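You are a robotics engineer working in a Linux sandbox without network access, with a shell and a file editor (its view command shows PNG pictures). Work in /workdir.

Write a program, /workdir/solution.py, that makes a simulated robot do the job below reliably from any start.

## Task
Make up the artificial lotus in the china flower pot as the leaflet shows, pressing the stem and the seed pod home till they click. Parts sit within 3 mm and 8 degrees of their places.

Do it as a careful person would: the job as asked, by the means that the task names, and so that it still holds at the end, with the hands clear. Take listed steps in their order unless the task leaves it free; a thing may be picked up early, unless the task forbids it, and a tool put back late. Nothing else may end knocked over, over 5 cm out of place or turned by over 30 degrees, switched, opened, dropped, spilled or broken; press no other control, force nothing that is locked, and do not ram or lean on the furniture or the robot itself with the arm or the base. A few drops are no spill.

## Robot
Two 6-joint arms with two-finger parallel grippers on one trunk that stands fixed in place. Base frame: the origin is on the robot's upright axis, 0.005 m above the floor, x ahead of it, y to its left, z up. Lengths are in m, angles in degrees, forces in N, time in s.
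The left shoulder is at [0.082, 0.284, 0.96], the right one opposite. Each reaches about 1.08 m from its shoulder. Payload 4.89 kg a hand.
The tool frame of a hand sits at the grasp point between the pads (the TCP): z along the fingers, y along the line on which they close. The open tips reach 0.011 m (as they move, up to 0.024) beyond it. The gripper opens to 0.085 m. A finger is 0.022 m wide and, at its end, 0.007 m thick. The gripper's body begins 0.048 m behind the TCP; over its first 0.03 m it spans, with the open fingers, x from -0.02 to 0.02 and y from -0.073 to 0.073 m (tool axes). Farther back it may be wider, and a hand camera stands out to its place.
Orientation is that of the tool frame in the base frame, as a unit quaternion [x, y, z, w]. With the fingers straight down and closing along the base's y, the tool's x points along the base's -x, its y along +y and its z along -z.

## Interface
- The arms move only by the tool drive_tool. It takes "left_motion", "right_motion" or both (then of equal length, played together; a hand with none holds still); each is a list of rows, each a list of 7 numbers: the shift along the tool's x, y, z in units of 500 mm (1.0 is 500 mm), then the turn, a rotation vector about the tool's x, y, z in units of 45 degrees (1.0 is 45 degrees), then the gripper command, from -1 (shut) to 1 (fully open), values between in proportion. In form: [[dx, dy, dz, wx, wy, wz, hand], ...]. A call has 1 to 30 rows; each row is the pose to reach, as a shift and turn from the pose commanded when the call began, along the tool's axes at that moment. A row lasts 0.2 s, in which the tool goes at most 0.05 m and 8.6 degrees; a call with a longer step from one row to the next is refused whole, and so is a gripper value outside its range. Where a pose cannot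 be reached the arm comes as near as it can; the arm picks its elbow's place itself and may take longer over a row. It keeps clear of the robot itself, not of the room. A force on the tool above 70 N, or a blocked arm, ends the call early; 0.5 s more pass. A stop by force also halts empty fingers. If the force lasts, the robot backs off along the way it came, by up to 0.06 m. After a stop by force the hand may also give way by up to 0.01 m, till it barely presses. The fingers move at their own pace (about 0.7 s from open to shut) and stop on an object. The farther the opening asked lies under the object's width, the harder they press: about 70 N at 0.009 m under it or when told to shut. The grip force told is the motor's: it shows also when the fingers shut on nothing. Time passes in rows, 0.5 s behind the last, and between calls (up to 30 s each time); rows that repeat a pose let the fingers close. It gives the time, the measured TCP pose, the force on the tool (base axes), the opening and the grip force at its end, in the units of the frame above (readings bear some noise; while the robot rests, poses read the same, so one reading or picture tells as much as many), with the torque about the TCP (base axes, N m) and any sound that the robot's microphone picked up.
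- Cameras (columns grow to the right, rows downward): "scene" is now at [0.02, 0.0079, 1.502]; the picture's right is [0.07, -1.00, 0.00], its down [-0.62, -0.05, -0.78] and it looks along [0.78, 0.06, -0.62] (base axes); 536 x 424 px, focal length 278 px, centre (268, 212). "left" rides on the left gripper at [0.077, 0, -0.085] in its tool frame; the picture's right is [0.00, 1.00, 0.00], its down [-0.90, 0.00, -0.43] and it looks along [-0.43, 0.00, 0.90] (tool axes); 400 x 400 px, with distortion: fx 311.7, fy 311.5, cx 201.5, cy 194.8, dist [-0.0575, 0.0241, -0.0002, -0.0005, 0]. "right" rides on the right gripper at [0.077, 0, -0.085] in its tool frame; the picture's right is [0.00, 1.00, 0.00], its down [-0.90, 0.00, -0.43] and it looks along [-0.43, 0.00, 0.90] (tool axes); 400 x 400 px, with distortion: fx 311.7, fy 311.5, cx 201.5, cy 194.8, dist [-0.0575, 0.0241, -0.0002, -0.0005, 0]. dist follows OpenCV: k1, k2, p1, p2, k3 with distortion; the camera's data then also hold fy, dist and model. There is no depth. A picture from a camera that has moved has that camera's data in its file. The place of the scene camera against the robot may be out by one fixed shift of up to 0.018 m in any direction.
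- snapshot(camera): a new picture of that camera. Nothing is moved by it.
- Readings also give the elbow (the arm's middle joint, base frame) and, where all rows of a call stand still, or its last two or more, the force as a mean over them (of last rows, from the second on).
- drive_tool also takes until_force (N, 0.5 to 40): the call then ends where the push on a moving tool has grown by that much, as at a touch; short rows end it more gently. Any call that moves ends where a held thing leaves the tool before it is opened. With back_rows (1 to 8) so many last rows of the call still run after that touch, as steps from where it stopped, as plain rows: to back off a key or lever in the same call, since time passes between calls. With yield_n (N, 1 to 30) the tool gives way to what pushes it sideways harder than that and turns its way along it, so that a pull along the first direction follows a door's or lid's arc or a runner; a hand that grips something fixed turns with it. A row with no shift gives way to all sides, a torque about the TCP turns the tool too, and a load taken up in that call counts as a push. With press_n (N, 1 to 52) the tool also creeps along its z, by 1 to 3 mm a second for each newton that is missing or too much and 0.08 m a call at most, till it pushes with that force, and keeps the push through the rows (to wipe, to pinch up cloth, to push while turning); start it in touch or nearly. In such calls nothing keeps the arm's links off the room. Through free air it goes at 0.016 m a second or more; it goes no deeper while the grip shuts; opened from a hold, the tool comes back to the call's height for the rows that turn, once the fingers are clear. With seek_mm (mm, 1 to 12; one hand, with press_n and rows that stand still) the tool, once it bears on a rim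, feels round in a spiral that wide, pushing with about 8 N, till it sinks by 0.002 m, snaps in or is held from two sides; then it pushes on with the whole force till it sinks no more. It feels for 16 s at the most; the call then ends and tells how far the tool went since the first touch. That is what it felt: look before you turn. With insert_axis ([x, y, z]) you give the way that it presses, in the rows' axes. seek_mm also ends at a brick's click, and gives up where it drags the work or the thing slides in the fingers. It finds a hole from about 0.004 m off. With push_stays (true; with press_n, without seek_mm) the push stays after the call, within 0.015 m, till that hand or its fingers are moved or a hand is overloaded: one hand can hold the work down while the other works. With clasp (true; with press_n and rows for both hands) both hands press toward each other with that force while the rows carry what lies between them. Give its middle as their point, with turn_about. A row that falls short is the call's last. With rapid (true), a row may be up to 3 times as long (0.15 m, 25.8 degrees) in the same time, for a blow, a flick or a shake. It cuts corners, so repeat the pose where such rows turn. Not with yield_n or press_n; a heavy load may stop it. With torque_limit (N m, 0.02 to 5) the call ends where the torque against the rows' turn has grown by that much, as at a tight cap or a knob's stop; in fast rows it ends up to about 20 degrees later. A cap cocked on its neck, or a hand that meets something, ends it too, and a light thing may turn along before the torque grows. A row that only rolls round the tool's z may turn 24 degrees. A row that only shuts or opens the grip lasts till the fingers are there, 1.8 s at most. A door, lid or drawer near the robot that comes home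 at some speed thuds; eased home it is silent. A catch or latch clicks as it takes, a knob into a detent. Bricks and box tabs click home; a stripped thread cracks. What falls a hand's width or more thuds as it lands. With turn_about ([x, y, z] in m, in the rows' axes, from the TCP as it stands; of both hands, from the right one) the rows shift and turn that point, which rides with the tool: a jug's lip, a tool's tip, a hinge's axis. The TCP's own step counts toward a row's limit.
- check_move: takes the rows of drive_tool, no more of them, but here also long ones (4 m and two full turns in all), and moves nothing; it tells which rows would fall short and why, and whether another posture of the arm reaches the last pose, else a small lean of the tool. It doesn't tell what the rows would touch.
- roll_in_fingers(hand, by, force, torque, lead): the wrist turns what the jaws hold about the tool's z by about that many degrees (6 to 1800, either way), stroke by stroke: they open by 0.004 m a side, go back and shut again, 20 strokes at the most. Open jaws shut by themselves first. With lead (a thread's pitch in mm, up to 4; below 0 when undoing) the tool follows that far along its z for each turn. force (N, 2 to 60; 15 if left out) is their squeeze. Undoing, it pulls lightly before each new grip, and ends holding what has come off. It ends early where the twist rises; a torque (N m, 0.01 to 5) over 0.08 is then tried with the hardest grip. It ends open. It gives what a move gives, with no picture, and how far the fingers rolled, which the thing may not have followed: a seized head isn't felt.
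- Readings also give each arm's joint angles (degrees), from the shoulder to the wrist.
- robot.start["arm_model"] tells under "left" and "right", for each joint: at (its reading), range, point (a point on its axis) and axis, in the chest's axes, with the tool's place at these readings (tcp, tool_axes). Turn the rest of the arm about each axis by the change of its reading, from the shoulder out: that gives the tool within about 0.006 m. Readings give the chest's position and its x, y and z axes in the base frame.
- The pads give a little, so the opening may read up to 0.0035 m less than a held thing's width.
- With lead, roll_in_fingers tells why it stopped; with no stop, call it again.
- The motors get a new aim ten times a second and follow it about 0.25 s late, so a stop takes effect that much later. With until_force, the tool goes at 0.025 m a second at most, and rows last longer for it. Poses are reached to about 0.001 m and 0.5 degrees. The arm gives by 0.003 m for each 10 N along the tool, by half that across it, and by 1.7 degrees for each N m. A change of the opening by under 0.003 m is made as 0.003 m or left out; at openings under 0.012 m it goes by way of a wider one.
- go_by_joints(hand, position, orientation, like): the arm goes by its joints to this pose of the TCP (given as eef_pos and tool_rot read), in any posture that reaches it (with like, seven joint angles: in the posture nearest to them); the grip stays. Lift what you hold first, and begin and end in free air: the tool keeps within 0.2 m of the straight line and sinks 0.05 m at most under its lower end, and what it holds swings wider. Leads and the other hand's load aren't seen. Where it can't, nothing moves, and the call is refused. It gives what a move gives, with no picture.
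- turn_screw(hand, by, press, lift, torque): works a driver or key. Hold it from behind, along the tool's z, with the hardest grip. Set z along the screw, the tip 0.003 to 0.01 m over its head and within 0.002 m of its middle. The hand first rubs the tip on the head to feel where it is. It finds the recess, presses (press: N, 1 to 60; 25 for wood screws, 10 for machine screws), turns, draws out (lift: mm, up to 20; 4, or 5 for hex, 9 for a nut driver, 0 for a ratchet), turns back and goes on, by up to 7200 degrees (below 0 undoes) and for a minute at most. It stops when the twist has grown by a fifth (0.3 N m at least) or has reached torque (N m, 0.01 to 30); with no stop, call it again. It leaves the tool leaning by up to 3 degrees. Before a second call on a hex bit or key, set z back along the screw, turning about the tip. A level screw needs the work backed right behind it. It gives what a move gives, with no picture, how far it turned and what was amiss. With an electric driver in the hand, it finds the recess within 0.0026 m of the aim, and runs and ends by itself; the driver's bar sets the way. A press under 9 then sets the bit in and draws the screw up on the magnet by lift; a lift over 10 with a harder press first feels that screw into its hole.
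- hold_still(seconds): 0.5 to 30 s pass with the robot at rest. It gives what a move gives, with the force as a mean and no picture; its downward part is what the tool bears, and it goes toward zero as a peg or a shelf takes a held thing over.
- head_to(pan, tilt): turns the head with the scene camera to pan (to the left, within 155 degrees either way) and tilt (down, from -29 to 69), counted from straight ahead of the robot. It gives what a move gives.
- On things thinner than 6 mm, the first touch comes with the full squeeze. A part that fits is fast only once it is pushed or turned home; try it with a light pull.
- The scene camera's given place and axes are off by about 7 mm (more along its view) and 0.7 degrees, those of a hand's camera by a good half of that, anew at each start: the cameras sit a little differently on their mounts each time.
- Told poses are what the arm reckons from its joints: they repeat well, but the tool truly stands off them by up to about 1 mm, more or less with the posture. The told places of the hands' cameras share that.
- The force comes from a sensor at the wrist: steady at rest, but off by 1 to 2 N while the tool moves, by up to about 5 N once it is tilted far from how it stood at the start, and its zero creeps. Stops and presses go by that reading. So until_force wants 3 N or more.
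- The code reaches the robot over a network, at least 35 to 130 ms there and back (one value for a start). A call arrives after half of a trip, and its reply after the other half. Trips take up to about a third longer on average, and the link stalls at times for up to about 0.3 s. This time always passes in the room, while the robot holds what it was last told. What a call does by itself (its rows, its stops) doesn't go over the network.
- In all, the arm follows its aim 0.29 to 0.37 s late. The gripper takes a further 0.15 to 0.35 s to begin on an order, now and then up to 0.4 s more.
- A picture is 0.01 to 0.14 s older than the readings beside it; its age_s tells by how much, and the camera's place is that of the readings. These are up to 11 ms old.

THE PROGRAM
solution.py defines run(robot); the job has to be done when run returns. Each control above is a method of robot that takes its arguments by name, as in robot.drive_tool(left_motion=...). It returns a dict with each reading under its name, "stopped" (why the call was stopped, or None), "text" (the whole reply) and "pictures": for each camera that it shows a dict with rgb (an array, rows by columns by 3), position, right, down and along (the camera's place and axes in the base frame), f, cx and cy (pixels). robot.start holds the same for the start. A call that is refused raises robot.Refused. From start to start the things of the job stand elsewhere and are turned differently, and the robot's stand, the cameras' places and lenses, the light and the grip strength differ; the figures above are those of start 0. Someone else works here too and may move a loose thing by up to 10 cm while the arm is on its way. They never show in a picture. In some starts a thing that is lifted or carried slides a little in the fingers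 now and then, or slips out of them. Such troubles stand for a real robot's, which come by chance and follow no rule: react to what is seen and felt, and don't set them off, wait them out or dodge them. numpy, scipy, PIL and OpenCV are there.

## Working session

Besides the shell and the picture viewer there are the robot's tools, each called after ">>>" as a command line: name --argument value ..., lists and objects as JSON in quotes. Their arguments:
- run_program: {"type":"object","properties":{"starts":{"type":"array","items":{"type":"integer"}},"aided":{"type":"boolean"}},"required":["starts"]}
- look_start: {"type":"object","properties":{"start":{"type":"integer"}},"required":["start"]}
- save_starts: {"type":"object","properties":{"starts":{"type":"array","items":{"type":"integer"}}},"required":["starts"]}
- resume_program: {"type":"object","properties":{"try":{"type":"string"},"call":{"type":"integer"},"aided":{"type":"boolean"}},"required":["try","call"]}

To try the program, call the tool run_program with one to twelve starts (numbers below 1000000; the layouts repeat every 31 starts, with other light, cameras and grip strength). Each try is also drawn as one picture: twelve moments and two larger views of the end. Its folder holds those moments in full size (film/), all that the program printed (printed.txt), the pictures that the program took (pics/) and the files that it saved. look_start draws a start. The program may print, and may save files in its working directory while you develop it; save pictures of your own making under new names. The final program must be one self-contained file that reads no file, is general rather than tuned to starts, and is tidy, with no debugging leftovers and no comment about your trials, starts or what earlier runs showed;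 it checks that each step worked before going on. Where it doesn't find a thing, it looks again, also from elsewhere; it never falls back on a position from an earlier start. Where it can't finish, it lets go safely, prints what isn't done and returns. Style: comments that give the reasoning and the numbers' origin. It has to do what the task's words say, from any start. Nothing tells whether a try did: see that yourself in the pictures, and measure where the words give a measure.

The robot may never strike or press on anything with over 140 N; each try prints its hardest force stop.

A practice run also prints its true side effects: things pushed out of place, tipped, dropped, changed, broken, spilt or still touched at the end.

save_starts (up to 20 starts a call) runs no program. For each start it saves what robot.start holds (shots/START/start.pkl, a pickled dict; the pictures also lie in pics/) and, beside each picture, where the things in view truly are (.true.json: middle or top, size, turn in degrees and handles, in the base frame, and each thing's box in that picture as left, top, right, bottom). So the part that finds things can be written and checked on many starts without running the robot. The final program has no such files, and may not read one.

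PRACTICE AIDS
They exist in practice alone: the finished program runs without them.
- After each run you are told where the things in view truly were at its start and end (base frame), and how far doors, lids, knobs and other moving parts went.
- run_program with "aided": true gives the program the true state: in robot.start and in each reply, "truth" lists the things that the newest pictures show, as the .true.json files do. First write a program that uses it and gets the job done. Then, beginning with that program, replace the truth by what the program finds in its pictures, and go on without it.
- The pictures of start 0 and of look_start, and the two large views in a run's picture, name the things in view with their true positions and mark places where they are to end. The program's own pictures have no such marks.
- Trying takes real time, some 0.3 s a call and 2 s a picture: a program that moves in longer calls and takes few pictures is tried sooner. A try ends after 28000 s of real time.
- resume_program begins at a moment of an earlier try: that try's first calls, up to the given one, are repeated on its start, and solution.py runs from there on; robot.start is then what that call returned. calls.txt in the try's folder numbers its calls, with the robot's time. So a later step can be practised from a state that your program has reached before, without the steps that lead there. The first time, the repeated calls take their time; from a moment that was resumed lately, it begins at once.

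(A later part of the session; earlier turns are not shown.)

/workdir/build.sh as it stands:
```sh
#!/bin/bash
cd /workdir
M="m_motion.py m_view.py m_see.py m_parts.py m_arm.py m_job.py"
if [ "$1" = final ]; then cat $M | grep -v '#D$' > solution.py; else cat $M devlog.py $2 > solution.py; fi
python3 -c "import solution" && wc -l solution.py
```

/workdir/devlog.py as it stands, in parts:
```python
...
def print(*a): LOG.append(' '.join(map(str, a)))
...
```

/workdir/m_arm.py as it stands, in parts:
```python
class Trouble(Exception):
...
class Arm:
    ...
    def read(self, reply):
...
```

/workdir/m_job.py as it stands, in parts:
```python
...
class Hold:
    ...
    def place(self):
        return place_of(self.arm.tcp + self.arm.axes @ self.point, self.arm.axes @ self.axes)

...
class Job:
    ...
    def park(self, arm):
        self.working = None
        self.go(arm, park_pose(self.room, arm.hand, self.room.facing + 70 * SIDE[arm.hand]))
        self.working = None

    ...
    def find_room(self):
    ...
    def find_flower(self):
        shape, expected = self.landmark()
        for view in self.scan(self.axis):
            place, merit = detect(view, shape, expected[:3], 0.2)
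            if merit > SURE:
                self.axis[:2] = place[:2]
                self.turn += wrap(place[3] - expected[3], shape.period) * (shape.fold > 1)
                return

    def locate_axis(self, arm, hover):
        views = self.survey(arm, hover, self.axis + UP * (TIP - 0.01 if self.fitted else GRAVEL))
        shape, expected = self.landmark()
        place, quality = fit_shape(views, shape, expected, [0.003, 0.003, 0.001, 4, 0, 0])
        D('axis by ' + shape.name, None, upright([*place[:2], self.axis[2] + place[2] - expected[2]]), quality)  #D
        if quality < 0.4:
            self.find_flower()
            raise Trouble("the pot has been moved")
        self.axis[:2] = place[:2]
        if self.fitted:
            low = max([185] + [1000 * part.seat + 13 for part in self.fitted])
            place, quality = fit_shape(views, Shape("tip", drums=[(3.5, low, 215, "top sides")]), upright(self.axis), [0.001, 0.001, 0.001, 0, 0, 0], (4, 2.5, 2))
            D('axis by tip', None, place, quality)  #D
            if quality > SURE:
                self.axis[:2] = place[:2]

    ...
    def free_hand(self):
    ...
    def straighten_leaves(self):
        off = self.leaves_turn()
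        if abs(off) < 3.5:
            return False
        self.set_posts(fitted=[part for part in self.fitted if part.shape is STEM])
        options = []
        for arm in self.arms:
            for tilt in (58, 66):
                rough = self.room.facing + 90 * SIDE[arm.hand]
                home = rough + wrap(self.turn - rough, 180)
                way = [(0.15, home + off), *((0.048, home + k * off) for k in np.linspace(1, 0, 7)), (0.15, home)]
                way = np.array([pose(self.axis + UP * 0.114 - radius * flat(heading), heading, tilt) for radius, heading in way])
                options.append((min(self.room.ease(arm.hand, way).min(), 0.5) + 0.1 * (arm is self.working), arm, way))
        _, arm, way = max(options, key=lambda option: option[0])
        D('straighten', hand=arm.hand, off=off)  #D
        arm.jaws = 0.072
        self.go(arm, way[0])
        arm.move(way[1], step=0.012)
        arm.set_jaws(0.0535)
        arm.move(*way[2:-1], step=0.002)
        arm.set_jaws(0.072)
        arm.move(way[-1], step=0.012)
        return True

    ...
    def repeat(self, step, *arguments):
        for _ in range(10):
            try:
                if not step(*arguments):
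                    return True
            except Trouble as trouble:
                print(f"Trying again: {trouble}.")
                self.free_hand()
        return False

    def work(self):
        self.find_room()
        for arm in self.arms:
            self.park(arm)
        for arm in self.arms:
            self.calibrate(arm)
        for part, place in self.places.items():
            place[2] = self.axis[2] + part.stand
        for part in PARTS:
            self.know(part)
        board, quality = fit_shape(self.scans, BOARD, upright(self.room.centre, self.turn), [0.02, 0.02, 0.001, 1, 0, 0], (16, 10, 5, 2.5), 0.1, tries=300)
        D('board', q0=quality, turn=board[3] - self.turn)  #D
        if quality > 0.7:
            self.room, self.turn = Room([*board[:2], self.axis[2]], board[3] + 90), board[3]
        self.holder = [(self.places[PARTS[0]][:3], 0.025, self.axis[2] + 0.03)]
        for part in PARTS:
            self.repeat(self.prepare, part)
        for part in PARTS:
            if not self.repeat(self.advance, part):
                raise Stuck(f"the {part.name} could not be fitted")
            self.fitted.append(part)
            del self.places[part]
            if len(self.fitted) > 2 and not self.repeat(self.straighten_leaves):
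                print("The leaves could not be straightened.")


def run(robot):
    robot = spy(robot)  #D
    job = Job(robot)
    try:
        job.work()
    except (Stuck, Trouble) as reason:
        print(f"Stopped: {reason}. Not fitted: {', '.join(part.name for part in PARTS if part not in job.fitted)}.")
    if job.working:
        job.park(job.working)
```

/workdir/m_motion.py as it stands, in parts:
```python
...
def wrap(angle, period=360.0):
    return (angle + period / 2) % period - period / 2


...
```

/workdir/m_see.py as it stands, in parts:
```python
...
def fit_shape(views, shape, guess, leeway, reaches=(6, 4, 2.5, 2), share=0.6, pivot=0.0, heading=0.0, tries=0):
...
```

```bash
cd /workdir && cat m_see.py m_parts.py m_arm.py
```

```text
GREEN, YELLOW, PINK, RED, WHITE = (-0.44, -0.58), (0.11, -0.82), (0.37, 0.2), (0.64, 0.24), (0.04, -0.02)


class Shape:
    def __init__(self, name, fold=1, petal=(), circles=(), drums=(), colours=()):
        self.name, self.fold, self.period = name, fold, 360.0 / fold
        self.drums = drums
        points, tangents = [np.zeros((0, 3))], [np.zeros((0, 3))]
        turns = [Rotation.from_euler("z", k * self.period, degrees=True) for k in range(fold)]
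        for a, b in zip(np.array(petal, float), np.array(petal[1:], float)):
            piece = a + np.array([[0.25], [0.75]]) * (b - a)
            for turn in turns:
                for mirror in ([1, 1, 1], [1, -1, 1]):
                    points.append(turn.apply(piece * mirror))
                    tangents.append(turn.apply([(b - a) * mirror] * 2))
        for offset, radius, z, count in circles:
            around = np.arange(count) * 360.0 / count
            for turn in turns if offset else turns[:1]:
                points.append(turn.apply([offset, 0, z]) + radius * flat(around))
                tangents.append(flat(around + 90))
        self.points, self.tangents = np.vstack(points) / 1000, np.vstack(tangents)
        self.tangents /= np.linalg.norm(self.tangents, axis=1, keepdims=True)
        self.colours = [((radius * flat(np.arange(count) * 360.0 / count + start) + z * UP) / 1000, colour)
                        for radius, z, count, start, colour in colours]

    def edges(self, eye):
        points, tangents = [self.points], [self.tangents]
        toward, distance = np.degrees(np.arctan2(eye[1], eye[0])), np.hypot(eye[0], eye[1]) * 1000
        for radius, low, high, shows in self.drums:
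            graze = np.degrees(np.arccos(min(radius / max(distance, 1e-6), 1)))
            around = np.arange(-172.5, 180, 15)
            for word, z, pick in (("top", high, abs(around) >= graze), ("foot", low, abs(around) < graze)):
                if word in shows:
                    points.append((radius * flat(toward + around[pick]) + z * UP) / 1000)
                    tangents.append(flat(toward + around[pick] + 90))
            if "sides" in shows and graze > 60:
                heights = np.arange(low + 1, high, 2.5)[:, None] * UP
                for side in (-graze, graze):
                    points.append((radius * flat(np.float64(toward + side)) + heights) / 1000)
                    tangents.append(np.tile(UP, (len(heights), 1)))
        return np.vstack(points), np.vstack(tangents)


def stance(place):
    return cv2.Rodrigues(np.radians([place[4], place[5], 0.0]))[0] @ cv2.Rodrigues(np.radians([0.0, 0.0, place[3]]))[0]


def place_of(point, axes):
    lean = np.cross(UP, axes[:, 2])
    lean *= np.arccos(np.clip(axes[2, 2], -1, 1)) / max(np.linalg.norm(lean), 1e-12)
    upright = cv2.Rodrigues(-lean)[0] @ axes
    return np.array([*point, *np.degrees([np.arctan2(upright[1, 0], upright[0, 0]), *lean[:2]])])


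def find_edges(view, shape, point, axes, reach):
    own, tangents = shape.edges((view.position - point) @ axes)
    points = point + own @ axes.T
    pixels = view.project(points)
    along = view.project(points + 1e-4 * tangents @ axes.T) - pixels
    along /= np.linalg.norm(along, axis=1, keepdims=True) + 1e-12
    normal = along[:, ::-1] * [1, -1]
    steps = np.arange(-reach - 1.5, reach + 1.6, 0.5)
    line = pixels[:, None] + steps[:, None] * normal[:, None]
    lines = [view.sample(line + k * along[:, None], view.shade) for k in (-1, 0, 1)]
    tone, skew = np.mean(lines, 0), np.linalg.norm(lines[2] - lines[0], axis=2)[:, 3:-3]
    clear = view.sample(line, view.clear) > 0
    slope = np.linalg.norm(tone[:, 4:] - tone[:, :-4], axis=2)
    a, b, c = slope[:, :-2], slope[:, 1:-1], slope[:, 2:]
    steps = steps[3:-3]
    merit = np.where((b >= a) & (b > c) & (b > 0.05) & clear[:, 2:-4] & clear[:, 4:-2], b * np.exp(-(steps / reach) ** 2), 0)
    rows, best = np.arange(len(own)), merit.argmax(1)
    a, b, c = a[rows, best], b[rows, best], c[rows, best]
    offset = steps[best] + 0.25 * (c - a) / np.maximum(2 * b - a - c, 1e-6)
    seen = clear[:, clear.shape[1] // 2]
    found = seen & (merit[rows, best] > 0) & (skew[rows, best] < 0.6 * b)
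    return own[found], (pixels + offset[:, None] * normal)[found], normal[found], seen


def fit_shape(views, shape, guess, leeway, reaches=(6, 4, 2.5, 2), share=0.6, pivot=0.0, heading=0.0, tries=0):
    leeway, frame, guess_axes = np.array(leeway, float), stance([0, 0, 0, heading, 0, 0]), stance(guess)
    lever = guess_axes[:, 2] * pivot

    def moved(x):
        change = x * leeway
        turn = cv2.Rodrigues(frame @ np.radians(change[[4, 5, 3]]))[0]
        return guess[:3] + frame @ change[:3] + lever - turn @ lever, turn @ guess_axes

    def offsets(x, edges):
        point, axes = moved(x)
        return np.concatenate([dot(view.project(point + own @ axes.T) - pixels, normal) for view, (own, pixels, normal, _) in zip(views, edges)])

    def misfit(x, edges, scale):
        errors = offsets(x, edges) / scale
        return np.append(np.sign(errors) * np.sqrt(np.log1p(errors ** 2)) * scale, 0.7 * x)

    def refine(x):
        for reach in reaches:
            edges = [find_edges(view, shape, *moved(x), reach) for view in views]
            x = least_squares(misfit, x, args=(edges, reach / 4), max_nfev=20).x
        seen = np.concatenate([e[3] for e in edges])
        return place_of(*moved(x)), np.sum(abs(offsets(x, edges)) < 0.9) / max(seen.sum(), share * len(seen), 30) - 0.002 * x @ x

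    def promise(x):
        return np.sum(np.exp(-(offsets(x, [find_edges(view, shape, *moved(x), 8) for view in views]) / 5) ** 2))

    starts = sorted(np.random.default_rng(0).normal(size=(tries, 6)) * (leeway > 0), key=promise)[-5:]
    return max((refine(x) for x in [np.zeros(6)] + starts), key=lambda f: f[1])


def likeness(tone, colour):
    strength = float(np.hypot(*colour))
    chroma = tone[..., :2] / np.maximum(np.linalg.norm(tone[..., :2], axis=-1, keepdims=True) / max(1.15 * strength, 0.55), 1)
    return np.exp(-np.sum((chroma - np.float32(colour)) ** 2, -1) / (0.13 + 0.25 * strength) ** 2)


def spot(view, shape, centre, half, cell):
    toward = view.position - centre
    points, tangents = shape.edges(np.array([0.0, 0.0, toward[2]]))
    size = np.hypot(points[:, 0], points[:, 1]).max()
    inner = round(half / cell)
    rim = int(size / cell) + 2
    layers, pitch = {}, 4 * cell

    def layer(z):
        level = round(z / pitch)
        if level not in layers:
            pixels = view.project(level_grid(centre + UP * level * pitch, (inner + rim) * cell, cell))
            blur = max(0.4 * cell * view.focal[0] / np.linalg.norm(toward), 0.3)
            tone, clear = view.sample(pixels, cv2.GaussianBlur(view.tone, (0, 0), blur)), view.sample(pixels, view.clear).astype(np.float32)
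            gy, gx = np.gradient(tone, axis=(0, 1))
            xx, yy, xy = (cv2.GaussianBlur(dot(a, b) * clear, (0, 0), 0.8) for a, b in ((gx, gx), (gy, gy), (gx, gy)))
            power = clear / (xx + yy + 0.035 ** 2)
            layers[level] = np.stack([(xx - yy) * power, 2 * xy * power, clear]), tone, {}
        return layers[level]

    def window(image, point):
        x, y = rim + np.round(point[:2] / cell).astype(int)
        return image[..., y:y + 2 * inner + 1, x:x + 2 * inner + 1]

    turns = np.linspace(0, shape.period, 1 if shape.fold == 1 else max(6, int(np.radians(shape.period) * size / (2.5 * cell))), endpoint=False)
    scores = []
    for turn in turns:
        axes = stance([0, 0, 0, turn, 0, 0])
        outline, seen = 0.0, 0.0
        for point, (tx, ty, _) in zip(points @ axes.T, tangents @ axes.T):
            field = window(layer(point[2])[0], point)
            outline = outline + (field[0] * float(ty * ty - tx * tx) - field[1] * float(2 * tx * ty)) / float(tx * tx + ty * ty)
            seen = seen + field[2]
        score = outline / np.maximum(seen, 0.6 * len(points))
        for probes, colour in shape.colours:
            match, seen = 0.25, 0.5
            for point in probes @ axes.T:
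                field, tone, likes = layer(point[2])
                if colour not in likes:
                    likes[colour] = likeness(tone, colour) * field[2]
                match, seen = match + window(likes[colour], point), seen + window(field[2], point)
            score = score * np.minimum(0.3 + 1.4 * match / seen, 1)
        scores.append(score)
    return best_cells(np.array(scores), turns, centre, cell)


def spot_stem(view, shape, centre, half, cell):
    green = likeness(view.tone, GREEN) * view.clear
    ridge = np.clip(green - cv2.GaussianBlur(green, (0, 0), 10), 0, 0.3) / 0.3
    top = shape.drums[0][2] / 1000
    along = np.mean([view.plan(centre + UP * z, half, cell, ridge) for z in np.linspace(0.2, 1, 12) * top], 0)
    return best_cells((along - 0.3 * view.plan(centre + UP * (top + 0.015), half, cell, ridge))[None], [0.0], centre, cell)


def best_cells(scores, turns, centre, cell):
    best, which, middle = scores.max(0), scores.argmax(0), scores.shape[1] // 2
    places = []
    for _ in range(3):
        y, x = np.unravel_index(best.argmax(), best.shape)
        places.append(np.array([*(centre + np.array([x - middle, y - middle, 0]) * cell), turns[which[y, x]], 0, 0]))
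        cv2.circle(best, (int(x), int(y)), 6, -1, -1)
    return places


def colour_match(view, shape, place):
    match = 1.0
    for probes, colour in shape.colours:
        pixels = view.project(place[:3] + probes @ stance(place).T)[None]
        clear = view.sample(pixels, view.clear)
        match *= min(0.3 + 2 * (np.sum(likeness(view.sample(pixels, view.tone), colour) * clear) + 0.1) / (clear.sum() + 0.5), 1)
    return match


def detect(view, shape, centre, half, cell=0.002, rise=0.001, lean=0):
    found = []
    for guess in (spot if len(shape.points) else spot_stem)(view, shape, centre, half, cell):
        place, quality = fit_shape([view], shape, guess, [0.004, 0.004, rise + 0.0005 * lean, 6, lean, lean])
        found.append((place, quality * colour_match(view, shape, place)))
    return max(found, key=lambda f: f[1])


BOARD_SIZE = (0.74, 0.3)


def find_board(view):
    cell, half = 0.005, 200
    wide, deep = (round(size / 2 / cell) for size in BOARD_SIZE)

    def match(z, facings):
        middle = np.array([0.7, 0.0, z])
        plan = cv2.GaussianBlur(view.plan(middle, half * cell, cell, np.where(view.clear, view.tone[..., 2], np.nan)), (0, 0), 1.0)
        for facing in facings:
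            turned = cv2.warpAffine(plan, cv2.getRotationMatrix2D((half, half), float(facing), 1), plan.shape, borderMode=cv2.BORDER_REPLICATE)
            ahead, across = (cv2.blur(np.nan_to_num(np.tanh((np.roll(turned, -2, axis) - np.roll(turned, 2, axis)) / 0.2)), box)
                             for axis, box in ((1, (1, 2 * wide + 1)), (0, (2 * deep + 1, 1))))
            sides = [np.roll(ahead, -deep, 1), -np.roll(ahead, deep, 1), np.roll(across, -wide, 0), -np.roll(across, wide, 0)]
            score = (sum(sides) + 2 * np.minimum(sides[0], sides[1])) / 6
            y, x = np.unravel_index(score.argmax(), score.shape)
            yield score[y, x], facing, middle + cell * ((x - half) * flat(facing) + (y - half) * flat(facing + 90))

    _, facing, centre = max((m for z in np.arange(0.6, 0.92, 0.03) for m in match(z, np.arange(-60, 61, 3.0))), key=lambda m: m[0])
    return max((m for z in centre[2] + np.arange(-0.03, 0.031, 0.005) for m in match(z, facing + np.arange(-2, 2.1, 0.5))), key=lambda m: m[0])


BOARD = Shape("board", 2, [(370, y, 0) for y in range(0, 150, 25)] + [(x, 150, 0) for x in np.linspace(370, 0, 16)])
BORE = [(0, 3.75, 12, 12)]
POT = Shape("pot", circles=[(0, 46.8, 77.7, 36), (0, 4.45, 73.8, 8)], drums=[(52.9, 60, 76.9, "top")])
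STEM = Shape("stem", drums=[(3.5, 110, 165, "top sides"), (5.5, 60, 110, "sides"), (7.5, 25, 60, "foot sides")],
             colours=[(0, 90, 1, 0, GREEN), (0, 150, 1, 0, GREEN)])
STEM_ENDS = Shape("stem", drums=[(3.5, 150, 165, "top sides"), (7.5, 25, 40, "foot sides")])
LEAVES = Shape("leaf collar", 2, [(13.9, 12.6, 7.5), (23.9, 19.4, 11.2), (36.3, 24.6, 14.7), (49, 25.9, 17.4), (61.3, 22.4, 18.9),
                                  (71.3, 14.3, 19.5), (77.6, 0.5, 18.6)], [(0, 5.7, 16, 12)], colours=[(45, 17, 2, 0, GREEN)])
CALYX = Shape("calyx", 5, [(11, 4.8, 3.5), (18.6, 9.1, 5.1), (25.4, 10.6, 6.1), (32.6, 8.3, 6.4), (39.1, 1.5, 5.6)], BORE,
              colours=[(25, 6, 5, 0, GREEN)])
LARGE = Shape("large petal ring", 8, [(46, 19.4, 16), (54.2, 16.4, 18.4), (63.4, 9.4, 20.7), (70.1, 0.2, 21.8)], BORE,
              colours=[(50, 17, 8, 0, RED)])
MIDDLE = Shape("middle petal ring", 7, [(35, 17.1, 20.4), (41.8, 14.6, 24.5), (48.8, 8.3, 29.1), (53.6, 0.6, 32)], BORE,
               colours=[(38, 21, 7, 0, PINK)])
SMALL = Shape("small petal ring", 6, [(22.5, 13.1, 17.1), (27.8, 14, 22.1), (33.8, 8.6, 29.6), (37.6, 0.4, 34.9)], BORE,
              colours=[(26, 19, 6, 0, WHITE)])
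POD = Shape("seed pod", 6, circles=[(0, 1.7, 28, 6), (7.8, 1.7, 28, 6)], drums=[(13, 14, 27, "top")], colours=[(10.5, 28, 6, 30, YELLOW)])

GRAVEL, RIM, TIP, SHOULDER_LEDGE, POT_RADIUS = 0.0743, 0.0777, 0.217, 0.16, 0.054


class Part:
    def __init__(self, shape, size, seat, turn, width, contact, pad, tilts, square=None, clicks=False, stand=0.0):
        self.shape, self.name, (self.radius, self.height) = shape, shape.name, size
        self.seat, self.turn, self.width, self.contact, self.pad = seat, turn, width, contact, np.array([pad[0], 0, pad[1]])
        self.tilts, self.square, self.clicks, self.stand = tilts, square, clicks, stand
        self.hang = self.grip_pose(np.zeros(6), 0.0, tilts[0])[2]

    def grip_pose(self, place, heading, tilt):
        if self.square is not None:
            heading -= wrap(heading - place[3] - self.square, self.shape.period)
        return pose(place[:3] + stance(place)[:, 2] * self.contact + tool_axes(heading, tilt) @ (CORNER - self.pad), heading, tilt)


PAD_CORNER, TILTS = (-0.0105, 0.024), (38, 30, 45, 22)
PARTS = [
    Part(STEM, (0.008, 0.167), 0.05, 0, 0.007, 0.133, (0, 0.008), (10, 18, 26, 34, 42), clicks=True, stand=0.005),
    Part(LEAVES, (0.078, 0.02), 0.11, 0, 0.0212, 0.008, PAD_CORNER, (38, 44)),
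    Part(CALYX, (0.04, 0.012), 0.16, 0, 0.0165, 0.005, PAD_CORNER, TILTS),
    Part(LARGE, (0.07, 0.022), 0.172, 25, 0.016, 0.0055, PAD_CORNER, TILTS),
    Part(MIDDLE, (0.054, 0.032), 0.184, 50, 0.016, 0.007, PAD_CORNER, TILTS),
    Part(SMALL, (0.038, 0.035), 0.196, 75, 0.075, 0.035, (-0.002, 0.004), TILTS + (52,), square=30),
    Part(POD, (0.013, 0.028), 0.208, 0, 0.026, 0.024, (-0.002, 0.014), (12, 20, 28, 36, 44), clicks=True),
]


class Trouble(Exception):
    pass


class Stuck(Exception):
    pass


class Arm:
    def __init__(self, robot, hand):
        self.robot, self.hand = robot, hand
        self.mount, self.cast = np.zeros(6), np.zeros(2)
        self.clicks = 0
        self.read(robot.start)
        self.jaws = FULL_OPEN

    def read(self, reply):
        h = self.hand
        self.tcp = np.array(reply[h + "_eef_pos"])
        self.axes = Rotation.from_quat(reply[h + "_tool_rot"]).as_matrix()
        self.force = np.array(reply[h + "_contact_force"])
        self.opening, self.squeeze = reply[h + "_opening"], reply[h + "_gripper_force"]
        self.clicks += any(line.startswith("heard") and ("snap" in line or "click" in line) for line in reply["text"].split("\n"))
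        joints = reply[h + "_joint angles"]
        rough = SIDE[h] * (180 + joints[0] - joints[6])
        heading = rough + wrap(np.degrees(np.arctan2(self.axes[1, 1], self.axes[0, 1])) + 90 - rough)
        tilt = np.degrees(np.arctan2(self.axes[2, 0], -self.axes[2, 2]))
        self.at = pose(self.tcp + self.axes @ CORNER, heading, tilt)
        return reply["stopped"]

    def drive(self, rows, **options):
        grip = np.full(len(rows), np.clip(2 * self.jaws / FULL_OPEN - 1, -1, 1))
        return self.read(self.robot.drive_tool(**{self.hand + "_motion": np.c_[rows, grip].tolist()}, **options))

    def play(self, poses, **options):
        while len(poses):
            count = min(30, max(1, int(np.sum(np.cumsum(abs(poses[:, 3] - self.at[3]) > 160) == 0))))
            tcp, axes = tcp_of(poses[:count])
            shift = (tcp - self.tcp) @ self.axes / 0.5
            turn = Rotation.from_matrix(self.axes.T @ axes).as_rotvec(degrees=True) / 45
            stopped = self.drive(np.c_[shift, turn], **options)
            if stopped:
                return stopped
            poses = poses[count:]
        return None

    def move(self, *way, step=0.045):
        stopped = self.play(np.vstack([between([self.at, *way], step), way[-1]]))
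        if stopped:
            raise Trouble(stopped)

    def settle(self, q):
        for _ in range(3):
            if np.linalg.norm(self.at[:2] - q[:2]) < 0.0002 and abs(self.at[2] - q[2]) < 0.0005:
                break
            self.move(q, step=0.01)

    def feel_down(self, q, near=0.002):
        for _ in range(8):
            before = self.at[2]
            if not self.play(between([self.at, raised(q, -0.005)], 0.0015), until_force=4):
                return False
            if self.at[2] < q[2] + near or before - self.at[2] < 0.0005:
                break
        return True

    def set_jaws(self, opening):
        self.jaws = opening
        self.drive(np.zeros((3, 6)))

    def look(self):
        picture = self.robot.snapshot(camera=self.hand)["pictures"][self.hand]
        return View(picture, self.mount, self.cast, (self.tcp, self.axes, self.opening))
```

```bash
cd /workdir && cat devlog.py ex8.py hist.py show.py
```

```text
import pickle, traceback
SHOTS = []; TRUTH = {}; NOTE = []; LOG = []; CALLS = []
_print = print
def print(*a): LOG.append(' '.join(map(str, a)))
TN = {None: ('china flower pot', 0), 'stem': ('lotus stem', 0), 'calyx': ('lotus calyx', .0037), 'middle petal ring': ('middle petal ring', .0026), 'seed pod': ('lotus seed pod', 0)}
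def note_truth(r):
    t = r.get('truth')
    if t:
        if isinstance(t, dict): t = t.get('things', t)
        for x in t:
            if 'foot_top_z' not in x: continue
            o = TRUTH.get(x['name'])
            if o and abs(o['centre'][2] - x['centre'][2]) < .012 and abs(x['foot_top_z'][0] - TRUTH.get('china flower pot', x)['foot_top_z'][0]) < .015 and np.hypot(*np.subtract(o['centre'], x['centre'])[:2]) > .004: NOTE.append(f"moved {x['name']} {np.hypot(*np.subtract(o['centre'], x['centre'])[:2]):.3f} @{len(SHOTS)}")
            if x['name'] == 'china flower pot' and x.get('tilt', 0) > 0: NOTE.append(f"pot tilt {x['tilt']} @{len(SHOTS)}")
            TRUTH[x['name']] = dict(x, n=len(SHOTS))
class spy:
    def __init__(s, robot):
        s.r = robot; s.start = s.last = robot.start; note_truth(robot.start); s.n = 0; globals()['SPY'] = s
    def __getattr__(s, name):
        def call(**kw):
            s.n += 1
            r = getattr(s.r, name)(**kw)
            if name == 'snapshot':
                h = kw['camera']; note_truth(r); pic = dict(r['pictures'][h]); pic.update(name=traceback.extract_stack()[-3].name + '/' + traceback.extract_stack()[-4].name, hand=h, truth=dict(TRUTH), call=s.n)
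                if h != 'scene':
                    pic.update(tool=(np.array(s.last[h + '_eef_pos']), Rotation.from_quat(s.last[h + '_tool_rot']).as_matrix()), opening=s.last[h + '_opening'], mount=ARMS[h].mount.copy(), cast=ARMS[h].cast.copy())
                SHOTS.append(pic)
            else:
                s.last = r
                h = 'left' if 'left_motion' in kw else 'right'
                tc = np.array(r[h + '_eef_pos']) + Rotation.from_quat(r[h + '_tool_rot']).apply(CORNER)
                CALLS.append(f"{s.n} {'/'.join(f.name for f in traceback.extract_stack()[-6:-2] if f.name != 'play')} at={fmt(tc * 1000)} f={fmt(np.array(r[h + '_contact_force']))} m={fmt(np.array(r[h + '_moment']) * 100)} o={r[h + '_opening'] * 1000:.1f} {'STOP' if r['stopped'] else ''}")
                for l in r['text'].split('\n'):
                    if l.startswith('heard') and 'snap' not in l: print('  !!', s.n, l); NOTE.append(l)
                if r['stopped'] and 'force on the tool changed' not in r['stopped']: print('  !!', s.n, r['stopped']); 
            return r
        return call
ARMS = {}
_init = Arm.__init__
def _init2(s, robot, hand): _init(s, robot, hand); ARMS[hand] = s
Arm.__init__ = _init2
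_t = Trouble.__init__
def _t2(s, *a): _t(s, *a); NOTE.append(f'{SPY.n} ' + str(a[0]).split('): ')[-1][:40])
Trouble.__init__ = _t2; Stuck.__init__ = _t2
def fmt(v):
    if isinstance(v, (float, np.floating)): return f'{v:.2f}'
    if isinstance(v, np.ndarray): return '[' + ' '.join(f'{x:.1f}' for x in v) + ']'
    return str(v)
def err(part, place):
    n, off = TN.get(part and part.name, (part and part.name, 0)); t = TRUTH.get(n)
    if not t: return fmt(place * [1000, 1000, 1000, 1, 1, 1])
    p = np.array([*t['centre'][:2], t['foot_top_z'][0]]) - off * flat(t['yaw'])
    return fmt(np.r_[(place[:3] - p) * 1000, wrap(place[3] - t['yaw'], part.shape.period) if part and part.shape.fold > 1 else 0, place[4:]]) + f" t{t['tilt']}" + ('(old)' if t['n'] < len(SHOTS) - 3 else '')
def D(msg, part=None, place=None, q=None, was=None, **kw):
    print(f'{SPY.n}/{len(SHOTS)}', msg, (part.name[:6] if part else ''), '' if place is None else err(part, place) + f' q{q:.2f}', '' if was is None else 'was ' + err(part, was), *[f'{k}={fmt(v)}' for k, v in kw.items()])
def enderr(part):
    n, off = TN.get(part.name, (part.name, 0)); t, pot = TRUTH[n], TRUTH['china flower pot']
    p = np.array([*t['centre'][:2], t['foot_top_z'][0]]) - off * flat(t['yaw']) - [*pot['centre'][:2], pot['foot_top_z'][0] + part.seat]
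    return f"{np.linalg.norm(p) * 1000:.1f}/{wrap(t['yaw'] - pot['yaw'] - part.turn, part.shape.period):.0f}"
_run = run
def run(robot):
    try: _run(robot)
    except Exception as e: print(traceback.format_exc()); NOTE.append('CRASH ' + repr(e))
    finally:
        pickle.dump(SHOTS, open('shots.pkl', 'wb'))
        try: print('END', *[f"{p.name[:5]}:{e}" for p in PARTS for e in [enderr(p)]])
        except Exception as e: pass
        open('forces.txt', 'w').write('\n'.join(CALLS) + '\n'); open('log.txt', 'w').write('\n'.join(LOG) + '\n'); _print(LOG[-1] if LOG[-1].startswith('END') else '', 'NOTES', NOTE)
# test of the leaf straightening: set the leaves down crooked
_goal = Job.goal
def _g(s, part):
    g = _goal(s, part)
    if part.shape is LEAVES and part not in s.fitted: g[3] += 20 if s.axis[1] > 0.2 else -14
    return g
Job.goal = _g
_st = Job.straighten_leaves
Job.straighten_leaves = lambda s: len(s.fitted) == 7 and _st(s)
import sys,pickle
S=pickle.load(open(f'runs/{sys.argv[1]}/shots.pkl','rb'))
for n in sys.argv[2:]:
    last=None; out=[]
    for i,p in enumerate(S):
        t=[v for k,v in p['truth'].items() if n in k]
        if not t: continue
        t=t[0]; cur=(t['yaw'],t['tilt'],tuple(t['centre']))
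        if cur!=last: out.append(f"{i}:{p['name'].split('/')[0][:6]} y{t['yaw']} t{t['tilt']} {[int(round(c*1000)) for c in t['centre']]}")
        last=cur
    print(n, ' | '.join(out))
# show.py run "idx list" name crop scale cols : overlay of fit from the true place
from off import *
S=load(sys.argv[1]); n=[k for k in NAMES if sys.argv[3] in k][0]; ims=[]
for i in eval(sys.argv[2]):
    p=S[i]; v=mv(p); t=true_place(p,n); pl,q=fit_shape([v],shp(n),t,[.003,.003,.001,5,2,2],share=.25); print(i,p['name'],(pl-t)*[1000,1000,1000,1,1,1],round(q,2),p['truth'][n]['tilt'])
    ims.append(draw(v,shp(n),pl,float(sys.argv[5]),int(sys.argv[4]))[::-1,::-1])
montage(ims,int(sys.argv[6]),'v/a.png')
```

```bash
cd /workdir && python3 - <<'E'
s=open('m_job.py').read()
s=s.replace("""                self.axis[:2] = place[:2]
                self.turn += wrap(place[3] - expected[3], shape.period) * (shape.fold > 1)
                return
""","""                if shape.fold > 2 and np.linalg.norm((place - expected)[:2]) > 0.01:
                    self.turn += wrap(place[3] - expected[3], shape.period)
                self.axis[:2] = place[:2]
                return
""")
s=s.replace("""fit_shape(views, shape, expected, [0.003, 0.003, 0.001, 4, 0, 0])""","""max((fit_shape(views, shape, expected + [0, 0, 0, off, 0, 0], [0.003, 0.003, 0.001, 5, 0, 0])
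                              for off in (np.arange(0, shape.period, 8) if shape.fold > 1 else [0])), key=lambda f: f[1])""")
open('m_job.py','w').write(s)
E
./build.sh dev ex8.py
```

```text
1253 solution.py
```

>>> run_program --starts '[28]' --aided true

```text
start 28: the program ran to its end; ended at 509 s after 319 calls; force stops 0; side effects: none; picture: runs/024_start28/film.png
truly, at the start (base frame, m): china flower pot middle [0.688, 0.351, 0.787], turned -58.0 degrees; leaf collar middle [0.499, 0.551, 0.759], turned -50.0 degrees; lotus calyx middle [0.722, 0.497, 0.755], turned -58.0 degrees; large petal ring middle [0.881, 0.164, 0.761], turned -58.0 degrees; middle petal ring middle [0.722, 0.192, 0.766], turned -58.0 degrees; small petal ring middle [0.84, 0.315, 0.767], turned -58.0 degrees; lotus stem middle [0.649, 0.585, 0.838], turned -58.0 degrees; lotus seed pod middle [0.569, 0.43, 0.763], turned -58.0 degrees
truly, at the end (base frame, m): china flower pot middle [0.688, 0.351, 0.787], turned -58.0 degrees; leaf collar middle [0.689, 0.351, 0.869], turned -55.0 degrees; large petal ring middle [0.688, 0.351, 0.933], turned -78.0 degrees; middle petal ring middle [0.69, 0.349, 0.949], turned -59.0 degrees; small petal ring middle [0.689, 0.351, 0.962], turned -43.0 degrees; lotus stem middle [0.688, 0.351, 0.883], turned -58.0 degrees; lotus seed pod middle [0.688, 0.351, 0.972], turned -59.0 degrees; dark grey work board middle [0.705, 0.361, 0.76], turned -58.0 degrees
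END stem:1.0/0 leaf :1.4/3 calyx:1.0/0 large:0.0/0 middl:0.7/0 small:1.0/0 seed :1.0/-1 NOTES []
```

```bash
cd /workdir && tail -12 runs/024_start28/log.txt; tail -22 runs/024_start28/forces.txt; python3 hist.py 024_start28 leaf
```

```text
283/91 axis by tip  [0.8 0.0 1.9 0.0 0.0 0.0] t0 q0.43 
286/93 hover seed p [0.0 0.7 -0.0 -0.2 0.0 0.0] t0 q1.00 
288/94 close seed p [-0.0 0.6 0.0 -0.1 0.0 0.0] t0 q1.00 
291/94 grip seed p [-0.0 0.6 0.0 -0.1 0.0 0.0] t0 q0.00  o=25.60 sq=54.50 off=[-0.2 0.4 -0.0]
294/95 scene    best=1.00 here=1.00
295/96 held seed p [0.3 0.9 -1.0 -0.3 0.1 -0.5] t1 q0.98 was [0.6 0.1 -0.5 -0.2 0.2 -0.5] t1 calm=0.98
300/96 down    h=0.27
308/99 CHECK seed p [0.4 0.4 -0.3 0.4 0.0 0.0] t0 q0.99  off=[-0.1 0.0 0.4] turn=-0.47
310/100 leaves leaf c [-0.6 0.1 -0.7 0.3 0.0 0.0] t0 q0.55  off=20.46 tilt=65.00
310/100 straighten    hand=left off=20.46
318/101 leaves leaf c [-0.6 -0.3 -0.6 0.2 0.0 0.0] t0 q0.59  off=3.34 tilt=65.00
END stem:1.0/0 leaf :1.4/3 calyx:1.0/0 large:0.0/0 middl:0.7/0 small:1.0/0 seed :1.0/-1
291 fit/take/pick/set_jaws at=[568.5 437.7 761.4] f=[0.3 0.3 0.1] m=[-4.0 5.0 -1.0] o=25.6 
292 fit/take/move at=[568.0 437.1 812.6] f=[-0.1 0.4 -0.7] m=[-7.0 -1.0 -1.0] o=25.6 
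293 carry/go/move at=[687.3 358.1 1015.9] f=[-0.4 0.5 0.0] m=[-8.0 -4.0 0.0] o=25.6 
296 fit/lower/move at=[687.7 358.9 982.5] f=[-0.1 0.3 0.0] m=[-4.0 0.0 1.0] o=25.6 
297 lower/settle/move at=[688.7 357.1 982.6] f=[-0.2 0.4 0.1] m=[-6.0 -2.0 1.0] o=25.6 
298 lower/settle/move at=[689.4 358.6 982.5] f=[-0.2 0.4 0.1] m=[-5.0 -3.0 1.0] o=25.6 
299 lower/settle/move at=[688.5 358.1 982.4] f=[-0.2 0.4 0.0] m=[-6.0 -2.0 1.0] o=25.6 
300 fit/lower/feel_down at=[688.5 358.4 969.9] f=[0.6 0.6 -1.5] m=[4.0 2.0 -1.0] o=25.6 STOP
301 advance/fit/let_go/set_jaws at=[688.0 357.8 970.1] f=[-0.2 0.4 0.0] m=[-7.0 0.0 -1.0] o=36.4 
302 let_go/rise/move at=[687.9 357.6 1015.9] f=[0.1 0.5 -0.6] m=[-9.0 3.0 -1.0] o=36.0 
303 survey/go/move at=[613.7 404.3 1015.0] f=[0.0 -0.1 -0.3] m=[1.0 2.0 -1.0] o=30.4 
305 survey/go/move at=[759.2 409.4 1015.5] f=[-0.2 0.1 0.0] m=[-2.0 -1.0 1.0] o=30.4 
307 view_from/go/move at=[688.6 359.0 1015.2] f=[0.2 0.2 -0.3] m=[-4.0 6.0 -1.0] o=84.8 
309 view_from/go/move at=[607.7 361.4 811.1] f=[-0.3 0.7 -0.6] m=[-2.0 -15.0 -6.0] o=84.8 
311 straighten_leaves/go/move at=[569.7 443.5 862.7] f=[-0.2 0.5 -1.6] m=[-12.0 -19.0 -3.0] o=72.0 
312 <lambda>/straighten_leaves/move at=[650.4 380.4 862.8] f=[-1.0 1.1 -0.8] m=[-13.0 -17.0 -3.0] o=72.0 
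313 repeat/<lambda>/straighten_leaves/set_jaws at=[650.3 380.4 862.8] f=[-1.0 1.2 -0.8] m=[-14.0 -17.0 -5.0] o=54.0 
314 <lambda>/straighten_leaves/move at=[663.2 392.4 863.6] f=[-1.4 0.6 -1.1] m=[-15.0 -21.0 11.0] o=54.0 
315 repeat/<lambda>/straighten_leaves/set_jaws at=[663.0 392.3 863.7] f=[-1.5 0.8 -1.1] m=[-17.0 -22.0 12.0] o=72.0 
316 <lambda>/straighten_leaves/move at=[609.1 478.0 863.6] f=[-0.5 0.6 -0.9] m=[-11.0 -12.0 2.0] o=72.0 
317 view_from/go/move at=[608.5 363.5 810.1] f=[-0.1 0.7 -0.7] m=[-1.0 -14.0 -6.0] o=84.8 
319 park/go/move at=[494.7 572.7 1049.3] f=[0.2 -0.2 0.1] m=[3.0 3.0 -1.0] o=84.8 
leaf 0:view_f y-50.0 t0 [499, 551, 759] | 39:pot_mo y-37.0 t0 [688, 351, 997] | 41:survey y-38.0 t0 [689, 351, 869] | 100:view_f y-55.0 t0 [689, 351, 869]
```

View /workdir/runs/024_start28/film.png

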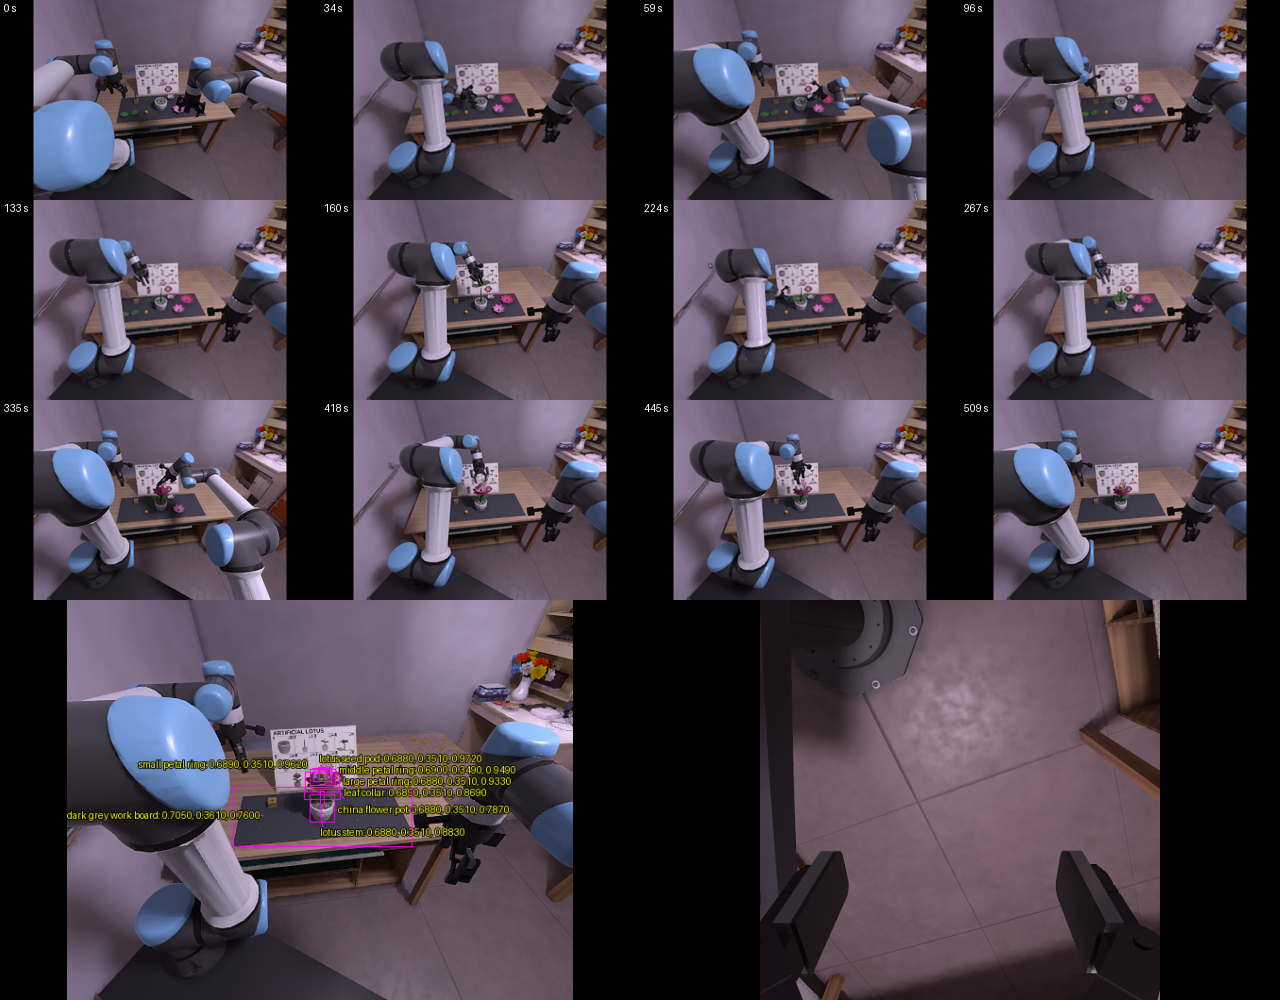

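```bash
cd /workdir && grep -H '!!' runs/0{1[1-9],2*}_*/log.txt 2>/dev/null | cut -c1-190 | head -40
```

```text
runs/018_start15/log.txt:  !! 191 heard: thud
runs/018_start15/log.txt:  !! 191 stopped in row 12 (right hand): the held thing left the tool; the commanded pose is now the measured one
runs/021_start27/log.txt:  !! 247 stopped in row 8 (right hand): the held thing left the tool; the commanded pose is now the measured one
runs/021_start27/log.txt:  !! 283 stopped in row 5 (right hand): the held thing left the tool; the commanded pose is now the measured one
runs/022_start21/log.txt:  !! 106 stopped in row 7 (left hand): the held thing left the tool; the commanded pose is now the measured one
```

```bash
cd /workdir && for x in "018_start15 191" "021_start27 247" "021_start27 283" "022_start21 106"; do set -- $x; grep -B3 "^$2 " runs/$1/forces.txt | cut -c1-120; echo; done; grep -l 'left the tool' runs/*/printed.txt; grep -h -B3 'left the tool' runs/*/printed.txt | cut -c1-150
```

```text
188 fit/pick/feel_down at=[1020.8 -246.8 752.1] f=[-1.9 0.2 0.0] m=[9.0 -25.0 -23.0] o=17.9 STOP
189 add/fit/pick/set_jaws at=[1020.7 -246.9 752.0] f=[-1.5 0.1 -0.8] m=[8.0 -22.0 -20.0] o=16.1 
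190 add/fit/move at=[1020.9 -246.8 804.1] f=[-2.0 0.0 -1.4] m=[14.0 -28.0 -23.0] o=16.1 
191 carry/go/move at=[914.5 -154.3 988.8] f=[-1.6 -0.2 -1.2] m=[16.0 -27.0 -14.0] o=9.9 STOP

244 take/pick/feel_down at=[828.6 47.2 751.5] f=[0.4 -0.2 1.2] m=[3.0 7.0 1.0] o=18.0 STOP
245 fit/take/pick/set_jaws at=[828.5 47.2 751.4] f=[0.6 0.2 0.6] m=[-6.0 11.0 -1.0] o=15.7 
246 fit/take/move at=[827.9 47.2 811.5] f=[0.3 0.0 -0.8] m=[6.0 3.0 -3.0] o=15.7 
247 carry/go/move at=[832.6 74.4 991.8] f=[0.9 0.0 0.1] m=[1.0 11.0 2.0] o=10.8 STOP

280 take/pick/feel_down at=[838.7 33.1 753.8] f=[-0.2 0.5 1.4] m=[-10.0 4.0 -8.0] o=18.4 STOP
281 take/pick/feel_down at=[838.6 33.1 753.9] f=[-0.2 -0.1 1.1] m=[-4.0 1.0 -7.0] o=18.0 STOP
282 fit/take/pick/set_jaws at=[838.5 33.3 754.0] f=[-0.2 0.6 0.6] m=[-8.0 3.0 -7.0] o=15.7 
283 fit/take/move at=[838.4 33.3 786.0] f=[0.0 0.2 0.0] m=[-1.0 3.0 -5.0] o=10.4 STOP

103 fit/take/pick/set_jaws at=[676.8 432.7 749.9] f=[-0.4 -0.6 2.0] m=[13.0 10.0 5.0] o=23.5 
104 take/pick/feel_down at=[676.5 432.9 749.3] f=[-0.7 -0.3 4.3] m=[7.0 11.0 5.0] o=23.5 
105 fit/take/pick/set_jaws at=[676.2 432.8 749.3] f=[0.2 -0.8 4.8] m=[4.0 7.0 4.0] o=19.9 
106 fit/take/move at=[676.4 432.9 789.8] f=[-0.9 -0.7 0.9] m=[11.0 -3.0 8.0] o=15.6 STOP

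runs/012_start3/printed.txt
runs/012_start4/printed.txt
runs/018_start15/printed.txt
runs/021_start27/printed.txt
runs/022_start21/printed.txt
239/81 grip small  [0.4 0.4 -0.6 0.4 0.0 0.0] t0 q0.00  o=15.70 sq=19.20 f=[-2.5 0.4 1.9]
241/82 held lift small  [-0.1 -0.3 0.7 -0.0 0.1 0.5] t2 q0.70 was [-0.4 0.0 1.0 -3.1 0.1 0.4] t2
  !! 242 heard: thud
  !! 242 stopped in row 7 (right hand): the held thing left the tool; the commanded pose is now the measured one
TROUBLE stopped in row 7 (right hand): the held thing left the tool; the commanded pose is now the measured one
243/83 held trouble small  [-76.2 69.9 241.4 4.3 -0.5 0.0] t151 q0.04 was [-75.3 69.4 241.5 2.9 -0.4 0.1] t151
                                                                                                                                                      
NOTES ['heard: thud', 'e held thing left the tool; the commanded pose is now the measured one', 'stopped in row 7 (right hand): the held thing left th
--
168/56 touch    touched=True z=6.33 f=[-1.7 0.4 2.9] off=[0.6 0.2]
169/56 grip large  [-0.3 0.0 -0.6 0.2 0.0 0.0] t0 q0.00  o=15.60 sq=38.60 f=[-1.7 0.2 1.8]
171/57 held lift large  [0.0 0.1 0.0 -0.1 0.7 0.8] t1 q0.83 was [0.0 0.6 0.2 0.2 0.5 0.7] t1
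  !! 172 stopped in row 5 (right hand): the held thing left the tool; the commanded pose is now the measured one
TROUBLE stopped in row 5 (right hand): the held thing left the tool; the commanded pose is now the measured one
173/58 held trouble large  [-25.7 42.8 111.6 3.2 0.2 -0.1] t1 q0.05 was [-26.6 42.0 111.4 2.8 0.3 -0.1] t1
                                                                                                                                                      
NOTES ['e held thing left the tool; the commanded pose is now the measured one', 'stopped in row 5 (right hand): the held thing left the tool; the com
--
END stem:0.0/-1 leaf :1.0/-1 calyx:0.8/0 large:1.0/0 middl:0.5/-1 small:1.0/0 seed :1.0/0 NOTES ['heard: thud', 'e held thing left the tool; the comma
--
END stem:0.0/0 leaf :0.0/3 calyx:0.7/0 large:1.0/0 middl:1.1/-0 small:1.0/1 seed :1.0/0 NOTES ['e held thing left the tool; the commanded pose is now 
--
END stem:0.0/0 leaf :1.0/1 calyx:0.4/0 large:1.7/1 middl:1.2/1 small:1.4/0 seed :0.0/1 NOTES ['106 the held thing left the tool; the comman']
```

```bash
cd /workdir && python3 - <<'E'
s=open('m_job.py').read()
s=s.replace("""                home = rough + wrap(self.turn - rough, 180)
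                way = [(0.15, home + off), *((0.048, home + k * off) for k in np.linspace(1, 0, 7)), (0.15, home)]
""","""                first, last = rough + wrap(self.turn - rough, 180) + np.array([off, -2.5 * np.sign(off)])
                way = [(0.15, first), *((0.048, heading) for heading in np.linspace(first, last, 7)), (0.15, last)]
""")
s=s.replace("""    def work(self):
        self.find_room()
        for arm in self.arms:
            self.park(arm)
""","""    def retire(self):
        self.free_hand()
        if self.working:
            self.park(self.working)

    def work(self):
        self.find_room()
        for arm in self.arms:
            self.park(arm)
""")
s=s.replace("""    if job.working:
        job.park(job.working)
""","""    if not job.repeat(job.retire):
        print("The hands could not be drawn clear.")
""")
s=s.replace("""            try:
                if not step(*arguments):
                    return True
            except Trouble as trouble:
                print(f"Trying again: {trouble}.")
                self.free_hand()
""","""            try:
                self.free_hand()
                if not step(*arguments):
                    return True
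            except Trouble as trouble:
                print(f"Trying again: {trouble}.")
""")
s=s.replace("""    def retire(self):
        self.free_hand()
""","""    def retire(self):
""")
open('m_job.py','w').write(s)
s=open('m_arm.py').read()
s=s.replace("""        return self.read(self.robot.drive_tool(**{self.hand + "_motion": np.c_[rows, grip].tolist()}, **options))
""","""        try:
            return self.read(self.robot.drive_tool(**{self.hand + "_motion": np.c_[rows, grip].tolist()}, **options))
        except self.robot.Refused as refusal:
            raise Trouble(f"a move was refused ({refusal})") from refusal
""")
open('m_arm.py','w').write(s)
s=open('devlog.py').read()
s=s.replace("s.r = robot; s.start","s.r = robot; s.Refused = robot.Refused; s.start")
open('devlog.py','w').write(s)
E
./build.sh
```

```text
1251 solution.py
```

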